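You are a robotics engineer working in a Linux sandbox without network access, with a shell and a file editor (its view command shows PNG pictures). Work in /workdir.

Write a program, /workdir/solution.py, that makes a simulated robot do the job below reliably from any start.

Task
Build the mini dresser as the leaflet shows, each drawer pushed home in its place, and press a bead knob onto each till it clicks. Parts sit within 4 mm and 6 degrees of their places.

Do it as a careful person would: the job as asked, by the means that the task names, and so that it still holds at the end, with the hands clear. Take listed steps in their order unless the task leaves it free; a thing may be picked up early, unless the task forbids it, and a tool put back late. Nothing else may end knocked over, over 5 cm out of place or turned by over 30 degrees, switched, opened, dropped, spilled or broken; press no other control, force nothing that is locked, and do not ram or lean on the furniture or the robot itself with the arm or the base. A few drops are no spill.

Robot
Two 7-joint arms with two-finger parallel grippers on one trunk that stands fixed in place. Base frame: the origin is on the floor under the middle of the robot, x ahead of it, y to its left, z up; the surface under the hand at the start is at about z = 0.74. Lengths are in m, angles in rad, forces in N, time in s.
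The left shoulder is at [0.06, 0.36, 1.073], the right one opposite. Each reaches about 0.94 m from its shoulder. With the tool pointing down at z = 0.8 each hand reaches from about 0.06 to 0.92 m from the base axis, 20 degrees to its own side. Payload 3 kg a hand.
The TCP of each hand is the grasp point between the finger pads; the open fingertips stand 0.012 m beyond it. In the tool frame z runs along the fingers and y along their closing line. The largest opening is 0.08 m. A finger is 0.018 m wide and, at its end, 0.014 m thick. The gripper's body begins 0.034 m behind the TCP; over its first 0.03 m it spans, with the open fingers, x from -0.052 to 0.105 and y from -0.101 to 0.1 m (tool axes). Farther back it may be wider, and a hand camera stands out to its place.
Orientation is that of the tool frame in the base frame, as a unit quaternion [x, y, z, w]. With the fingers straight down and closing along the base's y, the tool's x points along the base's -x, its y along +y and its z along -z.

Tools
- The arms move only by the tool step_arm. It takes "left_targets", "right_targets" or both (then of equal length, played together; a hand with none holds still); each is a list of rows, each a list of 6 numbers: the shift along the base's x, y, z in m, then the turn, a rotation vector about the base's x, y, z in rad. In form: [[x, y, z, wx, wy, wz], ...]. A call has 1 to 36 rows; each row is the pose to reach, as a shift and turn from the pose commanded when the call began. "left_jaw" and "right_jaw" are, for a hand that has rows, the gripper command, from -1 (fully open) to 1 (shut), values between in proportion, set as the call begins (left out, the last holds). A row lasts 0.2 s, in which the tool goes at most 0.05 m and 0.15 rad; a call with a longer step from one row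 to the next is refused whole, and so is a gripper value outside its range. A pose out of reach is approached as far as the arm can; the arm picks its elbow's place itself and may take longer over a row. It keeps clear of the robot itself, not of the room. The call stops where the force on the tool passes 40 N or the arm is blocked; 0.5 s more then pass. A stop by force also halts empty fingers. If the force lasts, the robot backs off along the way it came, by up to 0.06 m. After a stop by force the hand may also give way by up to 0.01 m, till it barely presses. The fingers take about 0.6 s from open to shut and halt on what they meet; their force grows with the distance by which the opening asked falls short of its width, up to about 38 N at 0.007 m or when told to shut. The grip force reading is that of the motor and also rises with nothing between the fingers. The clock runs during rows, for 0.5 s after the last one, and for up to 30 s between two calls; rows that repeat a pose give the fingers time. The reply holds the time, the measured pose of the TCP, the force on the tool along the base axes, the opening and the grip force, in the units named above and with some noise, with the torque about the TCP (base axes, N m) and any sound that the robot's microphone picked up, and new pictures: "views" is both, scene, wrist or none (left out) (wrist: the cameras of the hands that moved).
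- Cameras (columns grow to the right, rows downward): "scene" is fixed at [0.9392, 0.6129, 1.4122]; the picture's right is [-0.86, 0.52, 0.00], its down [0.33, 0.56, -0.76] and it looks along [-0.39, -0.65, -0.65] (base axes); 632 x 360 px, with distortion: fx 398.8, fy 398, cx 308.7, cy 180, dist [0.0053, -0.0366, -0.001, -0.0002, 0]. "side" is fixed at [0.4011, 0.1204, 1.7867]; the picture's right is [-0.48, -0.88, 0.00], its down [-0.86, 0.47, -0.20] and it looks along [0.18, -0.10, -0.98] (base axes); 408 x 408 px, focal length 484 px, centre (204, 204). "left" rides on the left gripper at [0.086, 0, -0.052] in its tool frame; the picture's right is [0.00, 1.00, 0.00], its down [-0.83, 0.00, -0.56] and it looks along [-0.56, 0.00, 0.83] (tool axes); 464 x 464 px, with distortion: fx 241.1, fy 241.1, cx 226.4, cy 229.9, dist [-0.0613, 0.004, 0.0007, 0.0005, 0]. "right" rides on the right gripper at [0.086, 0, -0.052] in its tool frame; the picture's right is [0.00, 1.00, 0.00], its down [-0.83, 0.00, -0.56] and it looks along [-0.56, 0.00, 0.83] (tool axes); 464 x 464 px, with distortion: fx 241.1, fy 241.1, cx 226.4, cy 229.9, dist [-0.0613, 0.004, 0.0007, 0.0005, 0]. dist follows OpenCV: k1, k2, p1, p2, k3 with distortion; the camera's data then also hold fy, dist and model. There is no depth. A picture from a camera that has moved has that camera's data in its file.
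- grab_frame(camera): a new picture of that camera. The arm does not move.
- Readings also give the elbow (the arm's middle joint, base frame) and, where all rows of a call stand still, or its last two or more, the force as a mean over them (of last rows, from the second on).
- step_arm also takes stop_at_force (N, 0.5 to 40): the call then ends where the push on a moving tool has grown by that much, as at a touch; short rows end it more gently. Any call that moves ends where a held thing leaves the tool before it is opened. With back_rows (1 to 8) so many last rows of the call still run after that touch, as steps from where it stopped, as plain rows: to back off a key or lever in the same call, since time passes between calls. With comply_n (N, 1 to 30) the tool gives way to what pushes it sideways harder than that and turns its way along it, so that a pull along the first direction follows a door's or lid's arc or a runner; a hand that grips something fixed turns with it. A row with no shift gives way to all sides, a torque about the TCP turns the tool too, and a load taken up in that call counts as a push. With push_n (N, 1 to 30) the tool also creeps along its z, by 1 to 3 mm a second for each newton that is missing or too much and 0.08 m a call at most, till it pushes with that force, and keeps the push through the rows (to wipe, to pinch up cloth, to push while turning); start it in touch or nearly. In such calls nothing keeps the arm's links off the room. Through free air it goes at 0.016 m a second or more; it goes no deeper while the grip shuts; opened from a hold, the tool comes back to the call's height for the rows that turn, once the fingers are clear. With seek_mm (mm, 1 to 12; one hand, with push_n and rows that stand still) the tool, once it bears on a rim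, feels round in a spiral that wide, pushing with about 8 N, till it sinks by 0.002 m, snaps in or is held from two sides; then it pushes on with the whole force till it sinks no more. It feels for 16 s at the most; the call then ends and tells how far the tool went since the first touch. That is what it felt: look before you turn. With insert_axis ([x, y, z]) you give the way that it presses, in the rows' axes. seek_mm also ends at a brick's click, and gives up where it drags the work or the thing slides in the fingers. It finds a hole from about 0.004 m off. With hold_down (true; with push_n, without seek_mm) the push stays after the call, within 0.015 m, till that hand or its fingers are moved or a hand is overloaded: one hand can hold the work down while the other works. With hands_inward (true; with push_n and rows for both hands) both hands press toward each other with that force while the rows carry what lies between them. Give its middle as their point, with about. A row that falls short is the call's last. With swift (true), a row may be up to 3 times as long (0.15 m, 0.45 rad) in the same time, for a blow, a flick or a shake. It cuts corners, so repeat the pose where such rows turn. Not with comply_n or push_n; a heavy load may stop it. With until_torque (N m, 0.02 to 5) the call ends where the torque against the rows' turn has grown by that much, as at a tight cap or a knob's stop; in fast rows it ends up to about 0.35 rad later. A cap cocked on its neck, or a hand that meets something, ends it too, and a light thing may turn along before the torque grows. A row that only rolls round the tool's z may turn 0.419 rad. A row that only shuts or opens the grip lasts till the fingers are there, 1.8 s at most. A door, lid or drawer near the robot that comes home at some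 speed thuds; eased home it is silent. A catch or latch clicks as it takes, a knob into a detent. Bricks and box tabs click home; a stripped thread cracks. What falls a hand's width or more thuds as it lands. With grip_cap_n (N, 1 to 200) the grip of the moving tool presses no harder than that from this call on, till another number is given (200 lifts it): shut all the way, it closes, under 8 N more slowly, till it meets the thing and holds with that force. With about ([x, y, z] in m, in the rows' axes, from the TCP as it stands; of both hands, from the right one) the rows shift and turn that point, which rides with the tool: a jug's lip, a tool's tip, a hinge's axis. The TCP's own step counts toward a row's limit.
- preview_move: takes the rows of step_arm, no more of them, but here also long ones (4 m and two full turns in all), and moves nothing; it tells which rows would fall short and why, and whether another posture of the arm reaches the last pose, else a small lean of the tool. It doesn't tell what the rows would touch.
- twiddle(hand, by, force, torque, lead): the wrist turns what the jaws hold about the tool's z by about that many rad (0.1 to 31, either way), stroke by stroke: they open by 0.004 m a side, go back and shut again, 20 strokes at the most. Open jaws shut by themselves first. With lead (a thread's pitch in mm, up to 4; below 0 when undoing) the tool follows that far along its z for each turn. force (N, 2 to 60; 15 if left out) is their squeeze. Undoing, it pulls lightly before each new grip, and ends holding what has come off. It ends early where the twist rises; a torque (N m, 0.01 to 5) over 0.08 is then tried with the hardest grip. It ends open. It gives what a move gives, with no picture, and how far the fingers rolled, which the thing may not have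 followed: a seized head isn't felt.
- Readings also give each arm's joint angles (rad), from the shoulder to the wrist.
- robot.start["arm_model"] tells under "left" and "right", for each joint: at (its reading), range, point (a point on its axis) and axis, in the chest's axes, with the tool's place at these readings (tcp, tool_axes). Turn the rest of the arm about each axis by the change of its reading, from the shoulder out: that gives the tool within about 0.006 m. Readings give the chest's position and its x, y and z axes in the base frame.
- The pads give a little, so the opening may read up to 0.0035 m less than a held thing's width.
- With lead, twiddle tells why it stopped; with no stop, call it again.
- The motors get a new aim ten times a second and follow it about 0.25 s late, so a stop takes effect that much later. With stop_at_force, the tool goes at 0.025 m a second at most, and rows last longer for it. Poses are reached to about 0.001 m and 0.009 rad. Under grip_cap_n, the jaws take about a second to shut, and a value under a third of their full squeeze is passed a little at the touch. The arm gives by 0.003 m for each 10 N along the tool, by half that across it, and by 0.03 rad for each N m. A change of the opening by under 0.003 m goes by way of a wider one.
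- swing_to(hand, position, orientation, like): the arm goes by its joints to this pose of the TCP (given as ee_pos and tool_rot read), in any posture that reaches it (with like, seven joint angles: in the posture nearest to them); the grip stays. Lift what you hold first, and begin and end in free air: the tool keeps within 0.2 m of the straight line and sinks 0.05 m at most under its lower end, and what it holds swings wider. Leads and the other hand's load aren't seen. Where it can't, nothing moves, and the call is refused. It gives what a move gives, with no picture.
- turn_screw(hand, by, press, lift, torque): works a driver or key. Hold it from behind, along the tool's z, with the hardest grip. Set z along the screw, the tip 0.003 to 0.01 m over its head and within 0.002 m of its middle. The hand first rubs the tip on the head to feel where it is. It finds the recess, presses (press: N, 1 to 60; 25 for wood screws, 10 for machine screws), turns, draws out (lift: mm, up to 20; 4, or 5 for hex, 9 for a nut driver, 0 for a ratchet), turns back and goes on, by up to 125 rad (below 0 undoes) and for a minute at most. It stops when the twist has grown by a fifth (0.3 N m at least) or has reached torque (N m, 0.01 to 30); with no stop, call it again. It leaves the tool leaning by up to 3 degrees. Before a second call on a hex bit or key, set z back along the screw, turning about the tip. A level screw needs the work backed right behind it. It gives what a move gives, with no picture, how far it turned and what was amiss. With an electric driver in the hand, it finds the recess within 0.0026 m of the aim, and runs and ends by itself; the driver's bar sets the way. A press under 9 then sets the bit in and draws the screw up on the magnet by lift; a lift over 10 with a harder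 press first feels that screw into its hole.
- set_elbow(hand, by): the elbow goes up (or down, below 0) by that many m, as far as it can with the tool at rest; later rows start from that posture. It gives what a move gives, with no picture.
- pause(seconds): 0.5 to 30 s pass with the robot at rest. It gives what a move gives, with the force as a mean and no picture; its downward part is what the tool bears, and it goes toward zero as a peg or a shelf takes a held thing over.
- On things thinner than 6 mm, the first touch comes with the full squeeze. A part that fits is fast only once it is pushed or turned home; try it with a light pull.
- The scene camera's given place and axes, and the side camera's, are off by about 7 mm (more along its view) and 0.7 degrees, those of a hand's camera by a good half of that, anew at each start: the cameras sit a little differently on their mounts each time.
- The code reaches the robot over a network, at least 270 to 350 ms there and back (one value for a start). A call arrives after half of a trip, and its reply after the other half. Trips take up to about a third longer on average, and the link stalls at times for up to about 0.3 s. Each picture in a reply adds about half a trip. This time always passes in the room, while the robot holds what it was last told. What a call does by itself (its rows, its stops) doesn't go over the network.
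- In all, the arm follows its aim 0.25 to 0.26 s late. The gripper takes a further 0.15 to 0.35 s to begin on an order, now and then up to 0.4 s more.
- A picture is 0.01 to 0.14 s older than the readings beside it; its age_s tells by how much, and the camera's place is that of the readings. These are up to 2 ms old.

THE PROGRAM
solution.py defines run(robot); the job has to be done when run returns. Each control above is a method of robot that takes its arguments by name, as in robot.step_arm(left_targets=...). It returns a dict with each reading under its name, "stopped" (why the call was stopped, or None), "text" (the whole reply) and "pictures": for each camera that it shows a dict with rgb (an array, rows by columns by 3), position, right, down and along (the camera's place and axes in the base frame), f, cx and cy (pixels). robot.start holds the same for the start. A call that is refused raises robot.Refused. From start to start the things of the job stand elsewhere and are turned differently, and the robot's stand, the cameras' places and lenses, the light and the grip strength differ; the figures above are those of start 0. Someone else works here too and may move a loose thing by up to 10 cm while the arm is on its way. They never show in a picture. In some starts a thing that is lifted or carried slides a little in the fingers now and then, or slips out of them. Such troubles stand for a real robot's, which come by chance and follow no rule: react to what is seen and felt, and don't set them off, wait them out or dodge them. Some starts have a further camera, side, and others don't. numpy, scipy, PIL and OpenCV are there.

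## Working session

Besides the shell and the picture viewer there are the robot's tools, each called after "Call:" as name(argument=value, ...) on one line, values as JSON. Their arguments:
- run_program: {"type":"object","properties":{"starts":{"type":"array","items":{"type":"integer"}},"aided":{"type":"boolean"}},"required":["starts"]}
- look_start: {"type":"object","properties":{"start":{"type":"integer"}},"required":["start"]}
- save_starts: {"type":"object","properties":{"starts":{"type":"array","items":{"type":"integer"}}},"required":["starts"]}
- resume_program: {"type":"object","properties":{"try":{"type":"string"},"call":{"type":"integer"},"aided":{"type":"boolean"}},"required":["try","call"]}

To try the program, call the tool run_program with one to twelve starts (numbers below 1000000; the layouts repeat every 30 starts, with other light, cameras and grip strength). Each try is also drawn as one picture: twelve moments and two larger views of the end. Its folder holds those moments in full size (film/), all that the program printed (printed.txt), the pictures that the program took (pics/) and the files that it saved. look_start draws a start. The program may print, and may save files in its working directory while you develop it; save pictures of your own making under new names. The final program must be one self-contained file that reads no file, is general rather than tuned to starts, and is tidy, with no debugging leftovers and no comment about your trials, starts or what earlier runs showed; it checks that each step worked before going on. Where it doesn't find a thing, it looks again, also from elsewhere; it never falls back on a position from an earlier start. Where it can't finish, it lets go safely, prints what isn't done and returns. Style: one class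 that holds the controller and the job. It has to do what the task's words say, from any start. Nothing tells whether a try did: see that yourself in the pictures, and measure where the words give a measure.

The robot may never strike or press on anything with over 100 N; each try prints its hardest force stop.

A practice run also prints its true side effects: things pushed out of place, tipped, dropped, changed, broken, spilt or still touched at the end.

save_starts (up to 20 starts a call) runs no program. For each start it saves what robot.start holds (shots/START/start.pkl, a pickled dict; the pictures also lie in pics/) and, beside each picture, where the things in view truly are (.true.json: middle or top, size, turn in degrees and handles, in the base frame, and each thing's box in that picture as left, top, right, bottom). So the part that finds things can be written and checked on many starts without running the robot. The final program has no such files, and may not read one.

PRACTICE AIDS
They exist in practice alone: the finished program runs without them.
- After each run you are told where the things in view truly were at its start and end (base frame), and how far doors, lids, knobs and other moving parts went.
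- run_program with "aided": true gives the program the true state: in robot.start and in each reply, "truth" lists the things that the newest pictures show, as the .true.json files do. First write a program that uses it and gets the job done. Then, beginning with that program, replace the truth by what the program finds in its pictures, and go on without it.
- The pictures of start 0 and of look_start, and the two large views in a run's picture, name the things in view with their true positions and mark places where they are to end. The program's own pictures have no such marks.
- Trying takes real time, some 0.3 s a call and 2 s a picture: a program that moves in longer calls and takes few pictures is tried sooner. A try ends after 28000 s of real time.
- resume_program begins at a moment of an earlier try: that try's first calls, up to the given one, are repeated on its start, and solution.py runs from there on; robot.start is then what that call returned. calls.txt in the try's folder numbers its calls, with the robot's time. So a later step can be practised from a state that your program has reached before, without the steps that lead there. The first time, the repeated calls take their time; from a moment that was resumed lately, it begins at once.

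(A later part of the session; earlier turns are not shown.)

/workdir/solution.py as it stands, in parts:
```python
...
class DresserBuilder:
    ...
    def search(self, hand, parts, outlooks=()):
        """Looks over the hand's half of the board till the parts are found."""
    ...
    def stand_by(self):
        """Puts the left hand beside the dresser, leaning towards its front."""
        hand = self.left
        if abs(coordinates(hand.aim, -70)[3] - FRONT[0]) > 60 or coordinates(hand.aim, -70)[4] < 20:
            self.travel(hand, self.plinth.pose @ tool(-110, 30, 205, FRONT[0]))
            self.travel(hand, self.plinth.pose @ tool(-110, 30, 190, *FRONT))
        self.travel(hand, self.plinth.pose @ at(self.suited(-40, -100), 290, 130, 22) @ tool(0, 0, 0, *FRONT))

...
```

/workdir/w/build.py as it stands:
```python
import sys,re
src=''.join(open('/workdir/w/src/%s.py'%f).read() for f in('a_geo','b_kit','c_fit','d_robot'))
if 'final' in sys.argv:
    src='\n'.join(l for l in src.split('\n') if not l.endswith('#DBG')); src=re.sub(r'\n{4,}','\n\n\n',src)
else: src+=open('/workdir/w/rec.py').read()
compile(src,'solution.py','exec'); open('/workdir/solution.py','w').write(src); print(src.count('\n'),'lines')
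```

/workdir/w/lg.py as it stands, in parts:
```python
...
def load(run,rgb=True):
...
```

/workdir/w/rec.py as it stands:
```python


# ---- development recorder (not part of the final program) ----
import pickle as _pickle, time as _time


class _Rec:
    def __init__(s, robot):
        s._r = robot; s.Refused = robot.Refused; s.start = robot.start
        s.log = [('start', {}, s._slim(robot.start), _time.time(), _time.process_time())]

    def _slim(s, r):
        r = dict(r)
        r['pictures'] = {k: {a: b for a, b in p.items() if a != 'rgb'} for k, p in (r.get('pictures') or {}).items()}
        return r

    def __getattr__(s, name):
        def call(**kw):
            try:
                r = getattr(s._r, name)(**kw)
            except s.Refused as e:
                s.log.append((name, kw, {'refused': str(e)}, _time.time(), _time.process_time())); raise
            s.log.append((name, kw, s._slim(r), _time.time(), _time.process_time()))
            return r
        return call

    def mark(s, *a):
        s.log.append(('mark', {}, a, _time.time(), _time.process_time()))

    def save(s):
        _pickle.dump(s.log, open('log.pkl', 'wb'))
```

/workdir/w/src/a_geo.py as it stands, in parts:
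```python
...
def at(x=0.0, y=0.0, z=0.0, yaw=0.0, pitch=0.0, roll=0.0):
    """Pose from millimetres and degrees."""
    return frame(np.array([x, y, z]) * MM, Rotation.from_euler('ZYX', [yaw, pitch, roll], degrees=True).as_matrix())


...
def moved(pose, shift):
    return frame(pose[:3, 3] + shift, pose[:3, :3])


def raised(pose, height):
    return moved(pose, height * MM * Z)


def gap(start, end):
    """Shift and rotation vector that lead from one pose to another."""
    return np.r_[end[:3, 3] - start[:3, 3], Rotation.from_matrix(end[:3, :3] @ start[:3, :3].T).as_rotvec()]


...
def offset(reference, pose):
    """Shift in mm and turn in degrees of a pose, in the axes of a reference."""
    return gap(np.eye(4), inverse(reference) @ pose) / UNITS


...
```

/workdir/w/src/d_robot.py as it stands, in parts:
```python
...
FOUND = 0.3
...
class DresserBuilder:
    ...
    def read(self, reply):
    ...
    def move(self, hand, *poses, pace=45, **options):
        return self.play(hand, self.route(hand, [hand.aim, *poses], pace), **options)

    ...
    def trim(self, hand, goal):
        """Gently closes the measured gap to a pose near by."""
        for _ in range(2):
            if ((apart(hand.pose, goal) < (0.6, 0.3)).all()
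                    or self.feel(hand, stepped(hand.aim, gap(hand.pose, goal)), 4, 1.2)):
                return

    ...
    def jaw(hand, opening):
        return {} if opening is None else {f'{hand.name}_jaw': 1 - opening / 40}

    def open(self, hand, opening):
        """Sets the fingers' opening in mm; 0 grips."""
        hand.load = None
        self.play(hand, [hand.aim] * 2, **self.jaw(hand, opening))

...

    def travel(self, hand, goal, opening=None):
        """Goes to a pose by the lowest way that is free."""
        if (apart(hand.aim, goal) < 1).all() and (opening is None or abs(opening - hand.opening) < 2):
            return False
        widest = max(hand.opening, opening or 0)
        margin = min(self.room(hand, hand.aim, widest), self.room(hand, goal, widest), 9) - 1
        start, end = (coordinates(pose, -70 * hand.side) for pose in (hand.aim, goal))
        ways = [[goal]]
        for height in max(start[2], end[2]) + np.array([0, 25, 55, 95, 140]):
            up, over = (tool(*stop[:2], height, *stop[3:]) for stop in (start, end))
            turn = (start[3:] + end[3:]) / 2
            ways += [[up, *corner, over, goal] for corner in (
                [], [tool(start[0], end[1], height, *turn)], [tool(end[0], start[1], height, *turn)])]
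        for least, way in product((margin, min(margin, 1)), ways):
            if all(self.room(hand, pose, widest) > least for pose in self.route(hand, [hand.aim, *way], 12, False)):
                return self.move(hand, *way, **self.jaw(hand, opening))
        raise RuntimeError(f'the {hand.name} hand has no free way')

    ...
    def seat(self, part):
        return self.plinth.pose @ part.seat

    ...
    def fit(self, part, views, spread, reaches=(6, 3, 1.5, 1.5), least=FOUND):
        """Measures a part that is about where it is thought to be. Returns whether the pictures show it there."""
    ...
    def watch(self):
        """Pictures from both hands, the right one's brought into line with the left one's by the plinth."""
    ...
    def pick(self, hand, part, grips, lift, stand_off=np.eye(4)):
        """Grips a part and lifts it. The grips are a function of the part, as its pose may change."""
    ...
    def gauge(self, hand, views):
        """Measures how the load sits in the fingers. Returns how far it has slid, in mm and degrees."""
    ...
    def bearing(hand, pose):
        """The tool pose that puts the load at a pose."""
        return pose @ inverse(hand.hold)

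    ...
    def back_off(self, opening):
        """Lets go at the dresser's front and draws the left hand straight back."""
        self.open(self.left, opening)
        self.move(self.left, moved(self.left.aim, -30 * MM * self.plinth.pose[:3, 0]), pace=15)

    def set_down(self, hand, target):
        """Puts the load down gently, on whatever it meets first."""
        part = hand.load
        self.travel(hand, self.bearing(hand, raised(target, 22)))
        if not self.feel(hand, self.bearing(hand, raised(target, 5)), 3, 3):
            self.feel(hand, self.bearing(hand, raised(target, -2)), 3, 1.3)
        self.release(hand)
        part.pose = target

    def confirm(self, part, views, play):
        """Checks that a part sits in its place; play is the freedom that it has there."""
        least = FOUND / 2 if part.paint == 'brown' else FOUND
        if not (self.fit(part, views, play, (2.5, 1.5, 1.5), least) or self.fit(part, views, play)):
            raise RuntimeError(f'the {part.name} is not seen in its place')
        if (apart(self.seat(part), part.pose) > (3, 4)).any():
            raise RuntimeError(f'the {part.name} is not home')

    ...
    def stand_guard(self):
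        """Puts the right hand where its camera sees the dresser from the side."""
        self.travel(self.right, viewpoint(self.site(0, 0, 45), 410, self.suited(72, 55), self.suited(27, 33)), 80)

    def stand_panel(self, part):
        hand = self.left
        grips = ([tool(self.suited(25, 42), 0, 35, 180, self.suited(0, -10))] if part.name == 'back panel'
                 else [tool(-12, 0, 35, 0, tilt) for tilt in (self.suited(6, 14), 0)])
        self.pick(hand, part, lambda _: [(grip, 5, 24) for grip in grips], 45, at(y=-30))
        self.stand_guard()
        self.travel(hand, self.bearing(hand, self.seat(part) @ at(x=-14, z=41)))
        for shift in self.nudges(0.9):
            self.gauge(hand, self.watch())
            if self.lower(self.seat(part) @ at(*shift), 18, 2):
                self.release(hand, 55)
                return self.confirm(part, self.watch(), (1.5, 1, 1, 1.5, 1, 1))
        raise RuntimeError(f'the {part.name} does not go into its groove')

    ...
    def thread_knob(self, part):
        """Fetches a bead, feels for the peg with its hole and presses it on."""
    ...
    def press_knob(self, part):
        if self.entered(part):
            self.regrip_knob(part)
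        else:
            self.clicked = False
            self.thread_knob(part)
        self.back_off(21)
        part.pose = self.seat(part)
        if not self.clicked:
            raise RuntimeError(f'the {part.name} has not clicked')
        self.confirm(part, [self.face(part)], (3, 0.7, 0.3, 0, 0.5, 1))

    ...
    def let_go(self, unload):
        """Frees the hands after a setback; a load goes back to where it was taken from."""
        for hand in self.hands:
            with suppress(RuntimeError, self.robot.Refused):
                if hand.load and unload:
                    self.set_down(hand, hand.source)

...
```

```bash
cd /workdir/w; cp -r src src_018; python - <<'E'
s=open('src/d_robot.py').read()
def rep(a,b,n=1):
    global s
    assert s.count(a)==n,(a,s.count(a)); s=s.replace(a,b)
rep('''    def travel(self, hand, goal, opening=None):
        """Goes to a pose by the lowest way that is free."""''','''    def travel(self, hand, goal, opening=None, **options):
        """Goes to a pose by the lowest way that is free. Returns whether it ended at a touch."""''')
rep("return self.move(hand, *way, **self.jaw(hand, opening))","return self.move(hand, *way, **self.jaw(hand, opening), **options)")
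rep('''    def stand_panel(self, part):
''','''    def carry_panel(self, pose):
        """Carries a panel slowly and just clear of the racks and the plinth, so that it has no way to fall."""
        hand = self.left
        for _ in range(4):
            if not self.travel(hand, self.bearing(hand, pose), stop_at_force=3):
                return
            self.gauge(hand, self.watch())
            self.move(hand, self.bearing(hand, moved(pose, gap(pose, hand.load.pose)[:3] * (1, 1, 0))), pace=8)
        raise RuntimeError(f'something is in the way of the {hand.load.name}')

    def stand_panel(self, part):
''')
rep('''        self.pick(hand, part, lambda _: [(grip, 5, 24) for grip in grips], 45, at(y=-30))
        self.stand_guard()
        self.travel(hand, self.bearing(hand, self.seat(part) @ at(x=-14, z=41)))
''','''        self.stand_guard()
        self.pick(hand, part, lambda _: [(grip, 5, 24) for grip in grips], 24, at(y=-30))
        self.carry_panel(self.seat(part) @ at(x=-14, z=20))
''')
rep('''        least = FOUND / 2 if part.paint == 'brown' else FOUND
        if not (self.fit(part, views, play, (2.5, 1.5, 1.5), least) or''','''        if not (self.fit(part, views, play, (2.5, 1.5, 1.5), 0.6 * FOUND) or''')
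rep('''    def set_down(self, hand, target):
        """Puts the load down gently, on whatever it meets first."""
        part = hand.load
        self.travel(hand, self.bearing(hand, raised(target, 22)))
''','''    def set_down(self, hand, target, height=22):
        """Puts the load down gently from a height, on whatever it meets first."""
        part = hand.load
        self.travel(hand, self.bearing(hand, raised(target, height)))
''')
rep("self.set_down(hand, hand.source)","self.set_down(hand, hand.source, 60)")
rep('''            self.thread_knob(part)
        self.back_off(21)
''','''            self.thread_knob(part)
        self.trim(self.left, self.bearing(self.left, part.pose @ at(y=offset(part.pose, self.seat(part))[1])))
        self.back_off(21)
''')
open('src/d_robot.py','w').write(s)
E
python build.py; (T='l .* panel' python fast.py 2 | cut -c1-75 | head -60 > /tmp/a.txt & python fast.py 21 > /tmp/b.txt; wait); cat /tmp/a.txt | awk 'NR<32 || /built|SHORT/'; cat /tmp/b.txt
```

```text
1336 lines
== 2 ((535, 45), (-197, 80, 87))
      back panel l 17 [-95 215 139 -90   0   0] [ 0.12 -0.15  0.15  2.74  0
      back panel l 2 [-65 215 119 -90   0   0] [ 0.1  -0.01  0.14  2.66  0.
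      back panel l 9 [-65 215  79 -90   0   0] [ 0.1   0.11  0.13  2.66 -0.
      back panel l 5 [-65 215  74 -90   0   0] [ 0.1   0.12  0.13  2.66 -0.
      back panel l 2 [-65 215  74 -90   0   0] [ 0.1   0.12  0.13  2.66 -0.
      back panel l 4 [-65 215  98 -90   0   0] [ 0.1   0.05  0.14  2.66 -0.
      back panel l 11 [ 42  11  98 -90   0   0] [ 0.31  0.45  0.22  2.03 -0
      back panel l 2 [ 42  25  96 -90   0   0] [ 0.29  0.44  0.22  2.06 -0.
      back panel l 10 [ 42  25  76 -90   0   0] [ 0.3   0.48  0.21  2.06 -0
      back panel l 2 [ 42  25  76 -90   0   0] [ 0.3   0.48  0.21  2.06 -0.
      back panel l 4 [ 42  25 131 -90   0   0] [ 0.28  0.37  0.24  2.06 -0.
      right panel l 19 [ 13 110 139   0   6   0] [ 0.43  0.17 -0.03  2.36 -
      right panel l 2 [ 13 140 119   0   6   0] [ 0.39  0.19 -0.04  2.41 -0
      right panel l 9 [ 13 140  79   0   6   0] [ 0.39  0.29 -0.04  2.4  -0
      right panel l 5 [ 13 140  74   0   6   0] [ 0.39  0.3  -0.04  2.4  -0
      right panel l 2 [ 13 140  74   0   6   0] [ 0.39  0.3  -0.04  2.4  -0
      right panel l 4 [ 13 140  98   0   6   0] [ 0.39  0.24 -0.04  2.4  -0
      right panel l 9 [-31 -61  98   0   6   0] [ 0.68  0.38  0.03  2.16 -0
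      right panel l 2 [-17 -61  96   0   6   0] [ 0.66  0.41  0.03  2.12 -0
      right panel l 10 [-17 -61  76   0   6   0] [ 0.67  0.45  0.02  2.12 -
      right panel l 2 [-17 -61  76   0   6   0] [ 0.67  0.45  0.02  2.12 -0
      right panel l 4 [-17 -61 131   0   6   0] [ 0.66  0.34  0.04  2.12 -0
      middle panel l 8 [ 13 160 139   0   6   0] [ 0.38  0.13 -0.07  2.42 -
      middle panel l 2 [ 13 190 119   0   6   0] [ 0.34  0.16 -0.09  2.46 -
      middle panel l 9 [ 13 190  79   0   6   0] [ 0.34  0.26 -0.08  2.45 -
      middle panel l 5 [ 13 190  74   0   6   0] [ 0.34  0.27 -0.08  2.45 -
      middle panel l 2 [ 13 190  74   0   6   0] [ 0.34  0.27 -0.08  2.45 -
      middle panel l 4 [ 13 190  98   0   6   0] [ 0.34  0.21 -0.08  2.46 -
      middle panel l 9 [-31   0  98   0   6   0] [ 0.62  0.3   0.    2.3  -
      middle panel l 2 [-17   0  96   0   6   0] [ 0.61  0.33  0.    2.26 -
The dresser is built.
== 21 ((735, -55), (-184, 206, -103))
The dresser is built.
  calls 440 rows 2223 pics 82 swings 0
   l sing knob 0.040 blue knob [-110  280  190 -180   40    0]
   l sing panel 0.037 back panel [ 42  28  98 -90   0 -10]
   l stretch 0.778 back panel [ 42  28  98 -90   0 -10]
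```

```bash
cd /workdir/w; python - <<'E'
s=open('build.py').read()
s=s.replace("compile(src,","if 'carcass' in sys.argv: src=src.replace('''        self.stand_by()\\n        self.search(self.right''','''        return\\n        self.search(self.right''')\ncompile(src,")
open('build.py','w').write(s)
E
python build.py carcass; grep -n -A1 '^        return$' /workdir/solution.py
```

```text
1336 lines
1271:        return
1272-        self.search(self.right, self.parts('drawer') + self.parts('knob'),
```

Call:
run_program(starts=[153,156,95,60,183,186], aided=true)

```text
start 153: the program ran to its end; ended at 400 s after 222 calls; force stops 0; side effects: none; picture: runs/019_start153/film.png
truly, at the start (base frame, m): side panel middle [0.76, 0.282, 0.805], turned 0.0 degrees; middle panel middle [0.76, 0.235, 0.805], turned 0.0 degrees; side panel middle [0.76, 0.188, 0.805], turned -180.0 degrees; wide panel middle [0.67, 0.235, 0.805], turned -90.0 degrees; card shelf middle [0.75, 0.38, 0.759], turned -90.0 degrees; card shelf middle [0.625, 0.38, 0.759], turned -90.0 degrees; dresser top middle [0.572, 0.071, 0.761], turned -27.0 degrees; card drawer middle [0.618, -0.2, 0.769], turned -90.0 degrees; card drawer middle [0.743, -0.11, 0.769], turned -90.0 degrees; card drawer middle [0.618, -0.11, 0.769], turned -90.0 degrees; card drawer middle [0.743, -0.2, 0.769], turned -90.0 degrees; bead knob middle [0.762, -0.29, 0.756], turned -90.0 degrees; bead knob middle [0.702, -0.29, 0.756], turned -90.0 degrees; bead knob middle [0.642, -0.29, 0.756], turned -90.0 degrees; bead knob middle [0.582, -0.29, 0.756], turned -90.0 degrees; mini dresser board middle [0.665, 0.045, 0.75], turned -90.0 degrees
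truly, at the end (base frame, m): side panel middle [0.729, 0.103, 0.809], turned 1.0 degrees; middle panel middle [0.729, 0.045, 0.809], turned 1.0 degrees; side panel middle [0.73, -0.013, 0.809], turned -180.0 degrees; wide panel middle [0.776, 0.046, 0.809], turned -90.0 degrees; card shelf middle [0.731, 0.076, 0.812], turned -89.0 degrees; card shelf middle [0.731, 0.015, 0.812], turned -90.0 degrees; dresser top middle [0.735, 0.046, 0.872], turned -89.0 degrees; card drawer middle [0.618, -0.2, 0.769], turned -90.0 degrees; card drawer middle [0.743, -0.11, 0.769], turned -90.0 degrees; card drawer middle [0.618, -0.11, 0.769], turned -90.0 degrees; card drawer middle [0.743, -0.2, 0.769], turned -90.0 degrees; bead knob middle [0.762, -0.29, 0.756], turned -90.0 degrees; bead knob middle [0.702, -0.29, 0.756], turned -90.0 degrees; bead knob middle [0.642, -0.29, 0.756], turned -90.0 degrees; bead knob middle [0.582, -0.29, 0.756], turned -90.0 degrees; mini dresser board middle [0.665, 0.045, 0.75], turned -90.0 degrees
Not done: pink drawer, teal drawer, orange drawer, blue drawer, pink knob, teal knob, orange knob, blue knob

start 156: the program ran to its end; ended at 393 s after 201 calls; force stops 0; side effects: none; picture: runs/019_start156/film.png
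truly, at the start (base frame, m): side panel middle [0.66, 0.332, 0.805], turned 0.0 degrees; middle panel middle [0.66, 0.285, 0.805], turned 0.0 degrees; side panel middle [0.66, 0.238, 0.805], turned -180.0 degrees; wide panel middle [0.57, 0.285, 0.805], turned -90.0 degrees; card shelf middle [0.65, 0.43, 0.759], turned -90.0 degrees; card shelf middle [0.525, 0.43, 0.759], turned -90.0 degrees; dresser top middle [0.424, 0.262, 0.761], turned 91.0 degrees; card drawer middle [0.518, -0.15, 0.769], turned -90.0 degrees; card drawer middle [0.643, -0.06, 0.769], turned -90.0 degrees; card drawer middle [0.518, -0.06, 0.769], turned -90.0 degrees; card drawer middle [0.643, -0.15, 0.769], turned -90.0 degrees; bead knob middle [0.661, -0.24, 0.756], turned -90.0 degrees; bead knob middle [0.601, -0.24, 0.756], turned -90.0 degrees; bead knob middle [0.541, -0.24, 0.756], turned -90.0 degrees; bead knob middle [0.481, -0.24, 0.756], turned -90.0 degrees; mini dresser leaflet middle [0.847, 0.062, 0.873], turned -87.0 degrees
truly, at the end (base frame, m): side panel middle [0.63, 0.153, 0.809], turned 0.0 degrees; middle panel middle [0.63, 0.094, 0.809], turned 0.0 degrees; side panel middle [0.629, 0.036, 0.809], turned 180.0 degrees; wide panel middle [0.676, 0.094, 0.809], turned -90.0 degrees; card shelf middle [0.631, 0.125, 0.812], turned -90.0 degrees; card shelf middle [0.631, 0.064, 0.812], turned -90.0 degrees; dresser top middle [0.636, 0.094, 0.872], turned -90.0 degrees; card drawer middle [0.518, -0.15, 0.769], turned -90.0 degrees; card drawer middle [0.643, -0.06, 0.769], turned -90.0 degrees; card drawer middle [0.518, -0.06, 0.769], turned -90.0 degrees; card drawer middle [0.643, -0.15, 0.769], turned -90.0 degrees; bead knob middle [0.661, -0.24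, 0.756], turned -90.0 degrees; bead knob middle [0.601, -0.24, 0.756], turned -90.0 degrees; bead knob middle [0.541, -0.24, 0.756], turned -90.0 degrees; bead knob middle [0.481, -0.24, 0.756], turned -90.0 degrees; mini dresser board middle [0.565, 0.095, 0.75], turned -90.0 degrees
Not done: pink drawer, teal drawer, orange drawer, blue drawer, pink knob, teal knob, orange knob, blue knob

start 95: the program ran to its end; ended at 439 s after 228 calls; force stops 0; side effects: none; picture: runs/019_start95/film.png
truly, at the start (base frame, m): side panel middle [0.56, 0.332, 0.805], turned 0.0 degrees; middle panel middle [0.56, 0.285, 0.805], turned 0.0 degrees; side panel middle [0.56, 0.238, 0.805], turned -180.0 degrees; wide panel middle [0.47, 0.285, 0.805], turned -90.0 degrees; card shelf middle [0.55, 0.43, 0.759], turned -90.0 degrees; card shelf middle [0.425, 0.43, 0.759], turned -90.0 degrees; dresser top middle [0.385, 0.259, 0.761], turned 87.0 degrees; card drawer middle [0.418, -0.15, 0.769], turned -90.0 degrees; card drawer middle [0.543, -0.06, 0.769], turned -90.0 degrees; card drawer middle [0.418, -0.06, 0.769], turned -90.0 degrees; card drawer middle [0.543, -0.15, 0.769], turned -90.0 degrees; bead knob middle [0.562, -0.24, 0.756], turned -90.0 degrees; bead knob middle [0.502, -0.24, 0.756], turned -90.0 degrees; bead knob middle [0.442, -0.24, 0.756], turned -90.0 degrees; bead knob middle [0.382, -0.24, 0.756], turned -90.0 degrees; grooved plinth middle [0.535, 0.095, 0.757], turned -90.0 degrees
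truly, at the end (base frame, m): side panel middle [0.53, 0.153, 0.809], turned 0.0 degrees; middle panel middle [0.529, 0.095, 0.809], turned 0.0 degrees; side panel middle [0.529, 0.037, 0.809], turned 180.0 degrees; wide panel middle [0.576, 0.095, 0.809], turned -90.0 degrees; card shelf middle [0.53, 0.125, 0.812], turned -90.0 degrees; card shelf middle [0.53, 0.064, 0.812], turned 90.0 degrees; dresser top middle [0.535, 0.094, 0.872], turned -90.0 degrees; card drawer middle [0.418, -0.15, 0.769], turned -90.0 degrees; card drawer middle [0.543, -0.06, 0.769], turned -90.0 degrees; card drawer middle [0.418, -0.06, 0.769], turned -90.0 degrees; card drawer middle [0.543, -0.15, 0.769], turned -90.0 degrees; bead knob middle [0.562, -0.24, 0.756], turned -90.0 degrees; bead knob middle [0.502, -0.24, 0.756], turned -90.0 degrees; bead knob middle [0.442, -0.24, 0.756], turned -90.0 degrees; bead knob middle [0.382, -0.24, 0.756], turned -90.0 degrees; grooved plinth middle [0.535, 0.095, 0.757], turned -90.0 degrees
top: the fingers did not close on the top
Not done: pink drawer, teal drawer, orange drawer, blue drawer, pink knob, teal knob, orange knob, blue knob

start 60: the program ran to its end; ended at 523 s after 307 calls; force stops 0; side effects: none; picture: runs/019_start60/film.png
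truly, at the start (base frame, m): side panel middle [0.71, 0.232, 0.805], turned 0.0 degrees; middle panel middle [0.71, 0.185, 0.805], turned 0.0 degrees; side panel middle [0.71, 0.138, 0.805], turned -180.0 degrees; wide panel middle [0.62, 0.185, 0.805], turned -90.0 degrees; card shelf middle [0.7, 0.33, 0.759], turned -90.0 degrees; card shelf middle [0.575, 0.33, 0.759], turned -90.0 degrees; dresser top middle [0.51, -0.033, 0.761], turned -176.0 degrees; card drawer middle [0.568, -0.25, 0.769], turned -90.0 degrees; card drawer middle [0.693, -0.16, 0.769], turned -90.0 degrees; card drawer middle [0.568, -0.16, 0.769], turned -90.0 degrees; card drawer middle [0.693, -0.25, 0.769], turned -90.0 degrees; bead knob middle [0.712, -0.34, 0.756], turned -90.0 degrees; bead knob middle [0.652, -0.34, 0.756], turned -90.0 degrees; bead knob middle [0.592, -0.34, 0.756], turned -90.0 degrees; bead knob middle [0.532, -0.34, 0.756], turned -90.0 degrees; mini dresser board middle [0.615, -0.005, 0.75], turned -90.0 degrees
truly, at the end (base frame, m): side panel middle [0.68, 0.052, 0.809], turned 0.0 degrees; middle panel middle [0.68, -0.005, 0.809], turned 0.0 degrees; side panel middle [0.681, -0.063, 0.809], turned -180.0 degrees; wide panel middle [0.727, -0.005, 0.809], turned -90.0 degrees; card shelf middle [0.682, 0.025, 0.812], turned -90.0 degrees; card shelf middle [0.682, -0.035, 0.812], turned -90.0 degrees; dresser top middle [0.685, -0.006, 0.872], turned -90.0 degrees; card drawer middle [0.569, -0.25, 0.769], turned -90.0 degrees; card drawer middle [0.694, -0.16, 0.769], turned -90.0 degrees; card drawer middle [0.569, -0.16, 0.769], turned -90.0 degrees; card drawer middle [0.694, -0.25, 0.769], turned -90.0 degrees; bead knob middle [0.712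, -0.34, 0.756], turned -90.0 degrees; bead knob middle [0.652, -0.34, 0.756], turned -90.0 degrees; bead knob middle [0.592, -0.34, 0.756], turned -90.0 degrees; bead knob middle [0.532, -0.34, 0.756], turned -90.0 degrees; mini dresser board middle [0.615, -0.005, 0.75], turned -90.0 degrees
back panel: something is in the way of the back panel
back panel: something is in the way of the back panel
back panel: something is in the way of the back panel
back panel: something is in the way of the back panel
Not done: pink drawer, teal drawer, orange drawer, blue drawer, pink knob, teal knob, orange knob, blue knob

start 183: the program ran to its end; ended at 386 s after 206 calls; force stops 0; side effects: none; picture: runs/019_start183/film.png
truly, at the start (base frame, m): side panel middle [0.76, 0.282, 0.805], turned 0.0 degrees; middle panel middle [0.76, 0.235, 0.805], turned 0.0 degrees; side panel middle [0.76, 0.188, 0.805], turned -180.0 degrees; wide panel middle [0.67, 0.235, 0.805], turned -90.0 degrees; card shelf middle [0.75, 0.38, 0.759], turned -90.0 degrees; card shelf middle [0.625, 0.38, 0.759], turned -90.0 degrees; dresser top middle [0.572, 0.071, 0.761], turned -27.0 degrees; card drawer middle [0.618, -0.2, 0.769], turned -90.0 degrees; card drawer middle [0.743, -0.11, 0.769], turned -90.0 degrees; card drawer middle [0.618, -0.11, 0.769], turned -90.0 degrees; card drawer middle [0.743, -0.2, 0.769], turned -90.0 degrees; bead knob middle [0.762, -0.29, 0.756], turned -90.0 degrees; bead knob middle [0.702, -0.29, 0.756], turned -90.0 degrees; bead knob middle [0.642, -0.29, 0.756], turned -90.0 degrees; bead knob middle [0.582, -0.29, 0.756], turned -90.0 degrees; grooved plinth middle [0.735, 0.045, 0.757], turned -90.0 degrees
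truly, at the end (base frame, m): side panel middle [0.73, 0.104, 0.809], turned 0.0 degrees; middle panel middle [0.731, 0.046, 0.809], turned 0.0 degrees; side panel middle [0.73, -0.012, 0.809], turned -180.0 degrees; wide panel middle [0.777, 0.046, 0.809], turned -90.0 degrees; card shelf middle [0.731, 0.077, 0.812], turned -90.0 degrees; card shelf middle [0.731, 0.015, 0.812], turned -90.0 degrees; dresser top middle [0.736, 0.047, 0.872], turned -90.0 degrees; card drawer middle [0.618, -0.2, 0.769], turned -90.0 degrees; card drawer middle [0.743, -0.11, 0.769], turned -90.0 degrees; card drawer middle [0.618, -0.11, 0.769], turned -90.0 degrees; card drawer middle [0.743, -0.2, 0.769], turned -90.0 degrees; bead knob middle [0.762, -0.29, 0.756], turned -90.0 degrees; bead knob middle [0.702, -0.29, 0.756], turned -90.0 degrees; bead knob middle [0.642, -0.29, 0.756], turned -90.0 degrees; bead knob middle [0.582, -0.29, 0.756], turned -90.0 degrees; mini dresser board middle [0.665, 0.045, 0.75], turned -90.0 degrees
Not done: pink drawer, teal drawer, orange drawer, blue drawer, pink knob, teal knob, orange knob, blue knob

start 186: the program ran to its end; ended at 425 s after 227 calls; force stops 0; side effects: none; picture: runs/019_start186/film.png
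truly, at the start (base frame, m): side panel middle [0.66, 0.332, 0.805], turned 0.0 degrees; middle panel middle [0.66, 0.285, 0.805], turned 0.0 degrees; side panel middle [0.66, 0.238, 0.805], turned -180.0 degrees; wide panel middle [0.57, 0.285, 0.805], turned -90.0 degrees; card shelf middle [0.65, 0.43, 0.759], turned -90.0 degrees; card shelf middle [0.525, 0.43, 0.759], turned -90.0 degrees; dresser top middle [0.424, 0.262, 0.761], turned 91.0 degrees; card drawer middle [0.518, -0.15, 0.769], turned -90.0 degrees; card drawer middle [0.643, -0.06, 0.769], turned -90.0 degrees; card drawer middle [0.518, -0.06, 0.769], turned -90.0 degrees; card drawer middle [0.643, -0.15, 0.769], turned -90.0 degrees; bead knob middle [0.662, -0.24, 0.756], turned -90.0 degrees; bead knob middle [0.602, -0.24, 0.756], turned -90.0 degrees; bead knob middle [0.542, -0.24, 0.756], turned -90.0 degrees; bead knob middle [0.482, -0.24, 0.756], turned -90.0 degrees; mini dresser board middle [0.565, 0.095, 0.75], turned -90.0 degrees
truly, at the end (base frame, m): side panel middle [0.629, 0.153, 0.809], turned 1.0 degrees; middle panel middle [0.63, 0.095, 0.809], turned 1.0 degrees; side panel middle [0.63, 0.037, 0.809], turned -180.0 degrees; wide panel middle [0.676, 0.096, 0.809], turned -90.0 degrees; card shelf middle [0.631, 0.126, 0.812], turned -89.0 degrees; card shelf middle [0.631, 0.064, 0.812], turned -89.0 degrees; dresser top middle [0.634, 0.096, 0.872], turned -89.0 degrees; card drawer middle [0.518, -0.15, 0.769], turned -90.0 degrees; card drawer middle [0.643, -0.06, 0.769], turned -90.0 degrees; card drawer middle [0.518, -0.06, 0.769], turned -90.0 degrees; card drawer middle [0.643, -0.15, 0.769], turned -90.0 degrees; bead knob middle [0.662, -0.24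, 0.756], turned -90.0 degrees; bead knob middle [0.602, -0.24, 0.756], turned -90.0 degrees; bead knob middle [0.542, -0.24, 0.756], turned -90.0 degrees; bead knob middle [0.482, -0.24, 0.756], turned -90.0 degrees; mini dresser board middle [0.565, 0.095, 0.75], turned -90.0 degrees
Not done: pink drawer, teal drawer, orange drawer, blue drawer, pink knob, teal knob, orange knob, blue knob
```

```bash
cd /workdir/w; python t17.py 19; python lv.py 019_start60 'back panel' -a | cut -c1-200 | head -44; python lv.py 019_start95 'top' -a -f| cut -c1-200 | head -22
```

```text
019_start153 picks 7 
     slide left panel [ -5.5   0.6 -14.5   0.5  10.2  -0. ] pick4
019_start156 picks 7
019_start183 picks 7
019_start186 picks 7
019_start60 picks 7 
     slide back panel [ 2.7  0.  -8.   0.1 -5.9 -0. ] pick1
019_start95 picks 7
#32 step back panel 0
  #33 89s r r20 [-152.4 -230.5 210.1 61.0 17.3 28.2] F [1.0 0.0 0.7] w80.1  
  #35 95s l r21 [-94.6 230.9 138.5 -90.2 -0.1 -9.0] F [0.0 -0.1 -0.2] w23.7  
  #38 97s l r2 [-63.2 231.3 119.4 -90.1 -0.3 -9.0] F [-1.1 0.3 0.2] w23.7  
  #39 100s l r9 [-65.6 230.0 78.4 -90.2 -0.1 -9.0] F [0.2 0.0 -0.2] w23.7  
  #40 102s l r5 [-63.9 229.7 73.7 -90.2 -0.1 -9.0] F [0.7 -0.9 0.4] w23.7  
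  #41 103s l r1 [-65.5 231.0 73.2 -89.6 0.2 -9.4] F [-0.1 -0.1 0.3] w23.7  
  #42 105s l r2 [-65.6 230.9 73.1 -89.7 0.2 -9.4] F [-0.1 -0.3 0.8] w4.2  
  #43 106s l r4 [-63.9 231.8 97.3 -89.6 0.3 -9.3] F [0.3 -0.2 -0.3] w4.2  
  #44 109s l r12 [-64.1 212.3 98.4 -89.7 0.3 -9.3] F [-0.2 0.0 1.1] w4.2 stopped in row 3 (left hand): TOUCH 
   slid back panel [2.7 0.0 -8.0 0.1 -5.9 -0.0]
  #47 112s l r2 [-70.0 212.2 102.7 -90.3 0.1 -15.0] F [1.2 0.0 0.1] w4.2  
  #48 121s l r12 [-52.7 26.1 99.5 -90.1 -0.3 -14.9] F [-1.5 -0.1 -1.2] w4.3 stopped in row 9 (left hand): TOUCH 
   slid back panel [4.0 0.5 -7.8 0.6 -6.0 0.0]
  #51 127s l r16 [-124.8 -13.8 101.8 -90.0 0.3 -15.1] F [0.2 -0.2 -0.6] w4.2  
  #52 132s l r6 [-54.2 3.4 103.1 -90.2 0.3 -15.3] F [-0.8 0.1 0.2] w4.3 stopped in row 3 (left hand): TOUCH 
   slid back panel [5.8 0.3 -7.5 0.5 -6.1 0.0]
  #55 134s l r1 [-55.3 3.0 101.8 -90.3 0.7 -15.2] F [-0.8 0.0 -0.5] w4.2  
  #56 136s l r4 [-54.2 3.2 101.9 -90.4 0.3 -15.2] F [-1.4 0.1 -0.3] w4.3 stopped in row 1 (left hand): TOUCH 
   slid back panel [8.0 0.5 -7.1 0.8 -6.1 0.0]
  #59 138s l r1 [-54.6 2.8 101.0 -90.3 0.8 -15.2] F [-1.6 0.5 0.3] w4.3  
   setback back panel something is in the way of the back panel
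#59 step back panel 1
  #60 140s l r4 [-54.1 3.1 100.9 -90.3 0.8 -15.2] F [-1.7 -1.0 -0.1] w4.3 stopped in row 1 (left hand): TOUCH 
   slid back panel [7.8 0.6 -7.2 0.9 -6.1 0.0]
  #63 142s l r1 [-54.0 3.3 100.6 -90.3 0.5 -15.2] F [-3.3 0.3 -0.2] w4.3  
  #64 144s l r4 [-54.0 3.3 100.7 -90.2 0.8 -15.1] F [-1.7 -1.1 -0.8] w4.3 stopped in row 1 (left hand): TOUCH 
   slid back panel [7.8 0.6 -7.1 1.0 -6.1 0.0]
  #67 146s l r1 [-54.5 3.7 100.6 -90.3 0.8 -15.3] F [-2.9 -1.7 0.4] w4.3  
  #68 148s l r4 [-53.5 4.0 100.7 -90.4 0.5 -15.4] F [-2.2 -1.0 -0.9] w4.3 stopped in row 1 (left hand): TOUCH 
   slid back panel [7.5 0.7 -7.1 1.1 -6.0 0.1]
  #71 150s l r1 [-54.6 4.5 100.7 -90.3 0.8 -15.4] F [-1.8 -0.8 -0.2] w4.3  
  #72 152s l r4 [-53.7 4.4 100.7 -90.3 0.6 -15.3] F [-1.6 0.1 0.9] w4.3 stopped in row 1 (left hand): TOUCH 
   slid back panel [7.1 0.7 -7.0 1.1 -5.9 0.1]
  #75 154s l r1 [-54.5 5.3 100.6 -90.4 0.7 -15.3] F [-2.5 -0.6 0.4] w4.3  
   setback back panel something is in the way of the back panel
#75 step back panel 2
  #76 156s l r4 [-53.9 5.5 100.4 -90.4 0.6 -15.1] F [-1.8 -0.4 -1.2] w4.3 stopped in row 1 (left hand): TOUCH 
   slid back panel [7.4 0.6 -6.9 0.9 -5.9 0.0]
  #79 158s l r1 [-54.8 6.4 100.6 -90.3 0.8 -15.2] F [-1.1 -0.6 1.0] w4.3  
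  #80 160s l r4 [-53.8 6.5 100.5 -90.3 0.6 -15.1] F [-2.0 -0.7 1.0] w4.3 stopped in row 1 (left hand): TOUCH 
   slid back panel [7.3 0.6 -6.9 1.0 -5.9 0.0]
  #83 162s l r1 [-54.2 6.5 100.4 -90.4 0.7 -15.2] F [-3.1 -1.1 0.5] w4.3  
  #84 164s l r4 [-53.5 7.0 100.4 -90.3 0.5 -15.0] F [-2.2 -0.8 -1.1] w4.3 stopped in row 1 (left hand): TOUCH 
#186 step top 0
  #187 366s r r12 [-84.3 -208.6 147.6 100.8 -10.7 44.0] F [0.8 -0.4 0.6] w80.2  
  #189 369s l r5 [-149.7 166.3 72.4 -2.5 1.4 -3.1] F [-0.2 -0.6 0.4] w68.0  
   fit top 0.74 v[45] at [-150.3 163.2 -13.2 -0.3 0.0 176.7] err [0.1 0.5 -1.1]
  #192 372s l r1 [-149.6 163.5 50.7 -3.2 0.3 -0.0] F [-1.4 0.7 -0.8] w68.0  
  #193 375s l r9 [-150.1 162.7 11.8 -3.3 0.5 -0.0] F [0.5 0.1 -0.5] w68.0  
  #194 377s l r5 [-150.3 163.9 7.3 -3.2 -0.0 -0.3] F [-0.1 -0.2 0.9] w68.0  
  #195 378s l r1 [-150.0 163.0 7.4 -3.5 0.1 0.2] F [0.0 0.3 -0.9] w68.0  
  #196 380s l r2 [-150.0 162.9 7.4 -3.5 0.1 0.2] F [-0.2 0.3 0.7] w0.0  
  #197 382s l r2 [-150.0 162.9 7.4 -3.5 0.1 0.2] F [-0.2 0.5 -0.5] w67.8  
  #198 383s l r3 [-150.0 162.6 66.7 -3.5 0.1 0.2] F [0.1 -0.4 -0.1] w67.8  
   setback top the fingers did not close on the top
#198 step top 1
  #200 385s l r1 [-150.2 162.9 72.7 -3.5 0.1 0.1] F [-0.9 0.3 0.1] w67.8  
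   fit top 0.03 v[46] at [-148.3 163.2 -13.0 -1.8 3.1 175.8] err [-13.0 67.8 -0.8]
   spot top 0.69 v[46] at [-135.3 95.2 -13.4 -0.6 0.3 176.6] err [-0.2 -0.5 -1.2]
  #203 389s l r3 [-134.6 95.1 71.4 -3.4 0.3 -0.2] F [-0.6 -0.1 0.1] w67.8  
   fit top 0.83 v[47] at [-135.7 95.2 -13.2 -0.2 -0.2 176.8] err [-0.6 -0.5 -1.1]
  #206 392s l r1 [-135.9 94.2 51.6 -3.1 0.0 0.1] F [-1.3 -0.2 0.8] w67.8  
  #207 394s l r9 [-134.8 95.4 11.4 -3.1 0.0 0.1] F [0.1 -0.1 0.0] w67.8  
  #208 396s l r4 [-136.0 95.3 6.9 -3.1 0.1 0.1] F [1.1 -0.3 0.6] w67.8  
  #209 397s l r1 [-134.4 95.1 7.0 -3.5 0.1 0.1] F [0.3 0.4 -0.4] w67.8  
```

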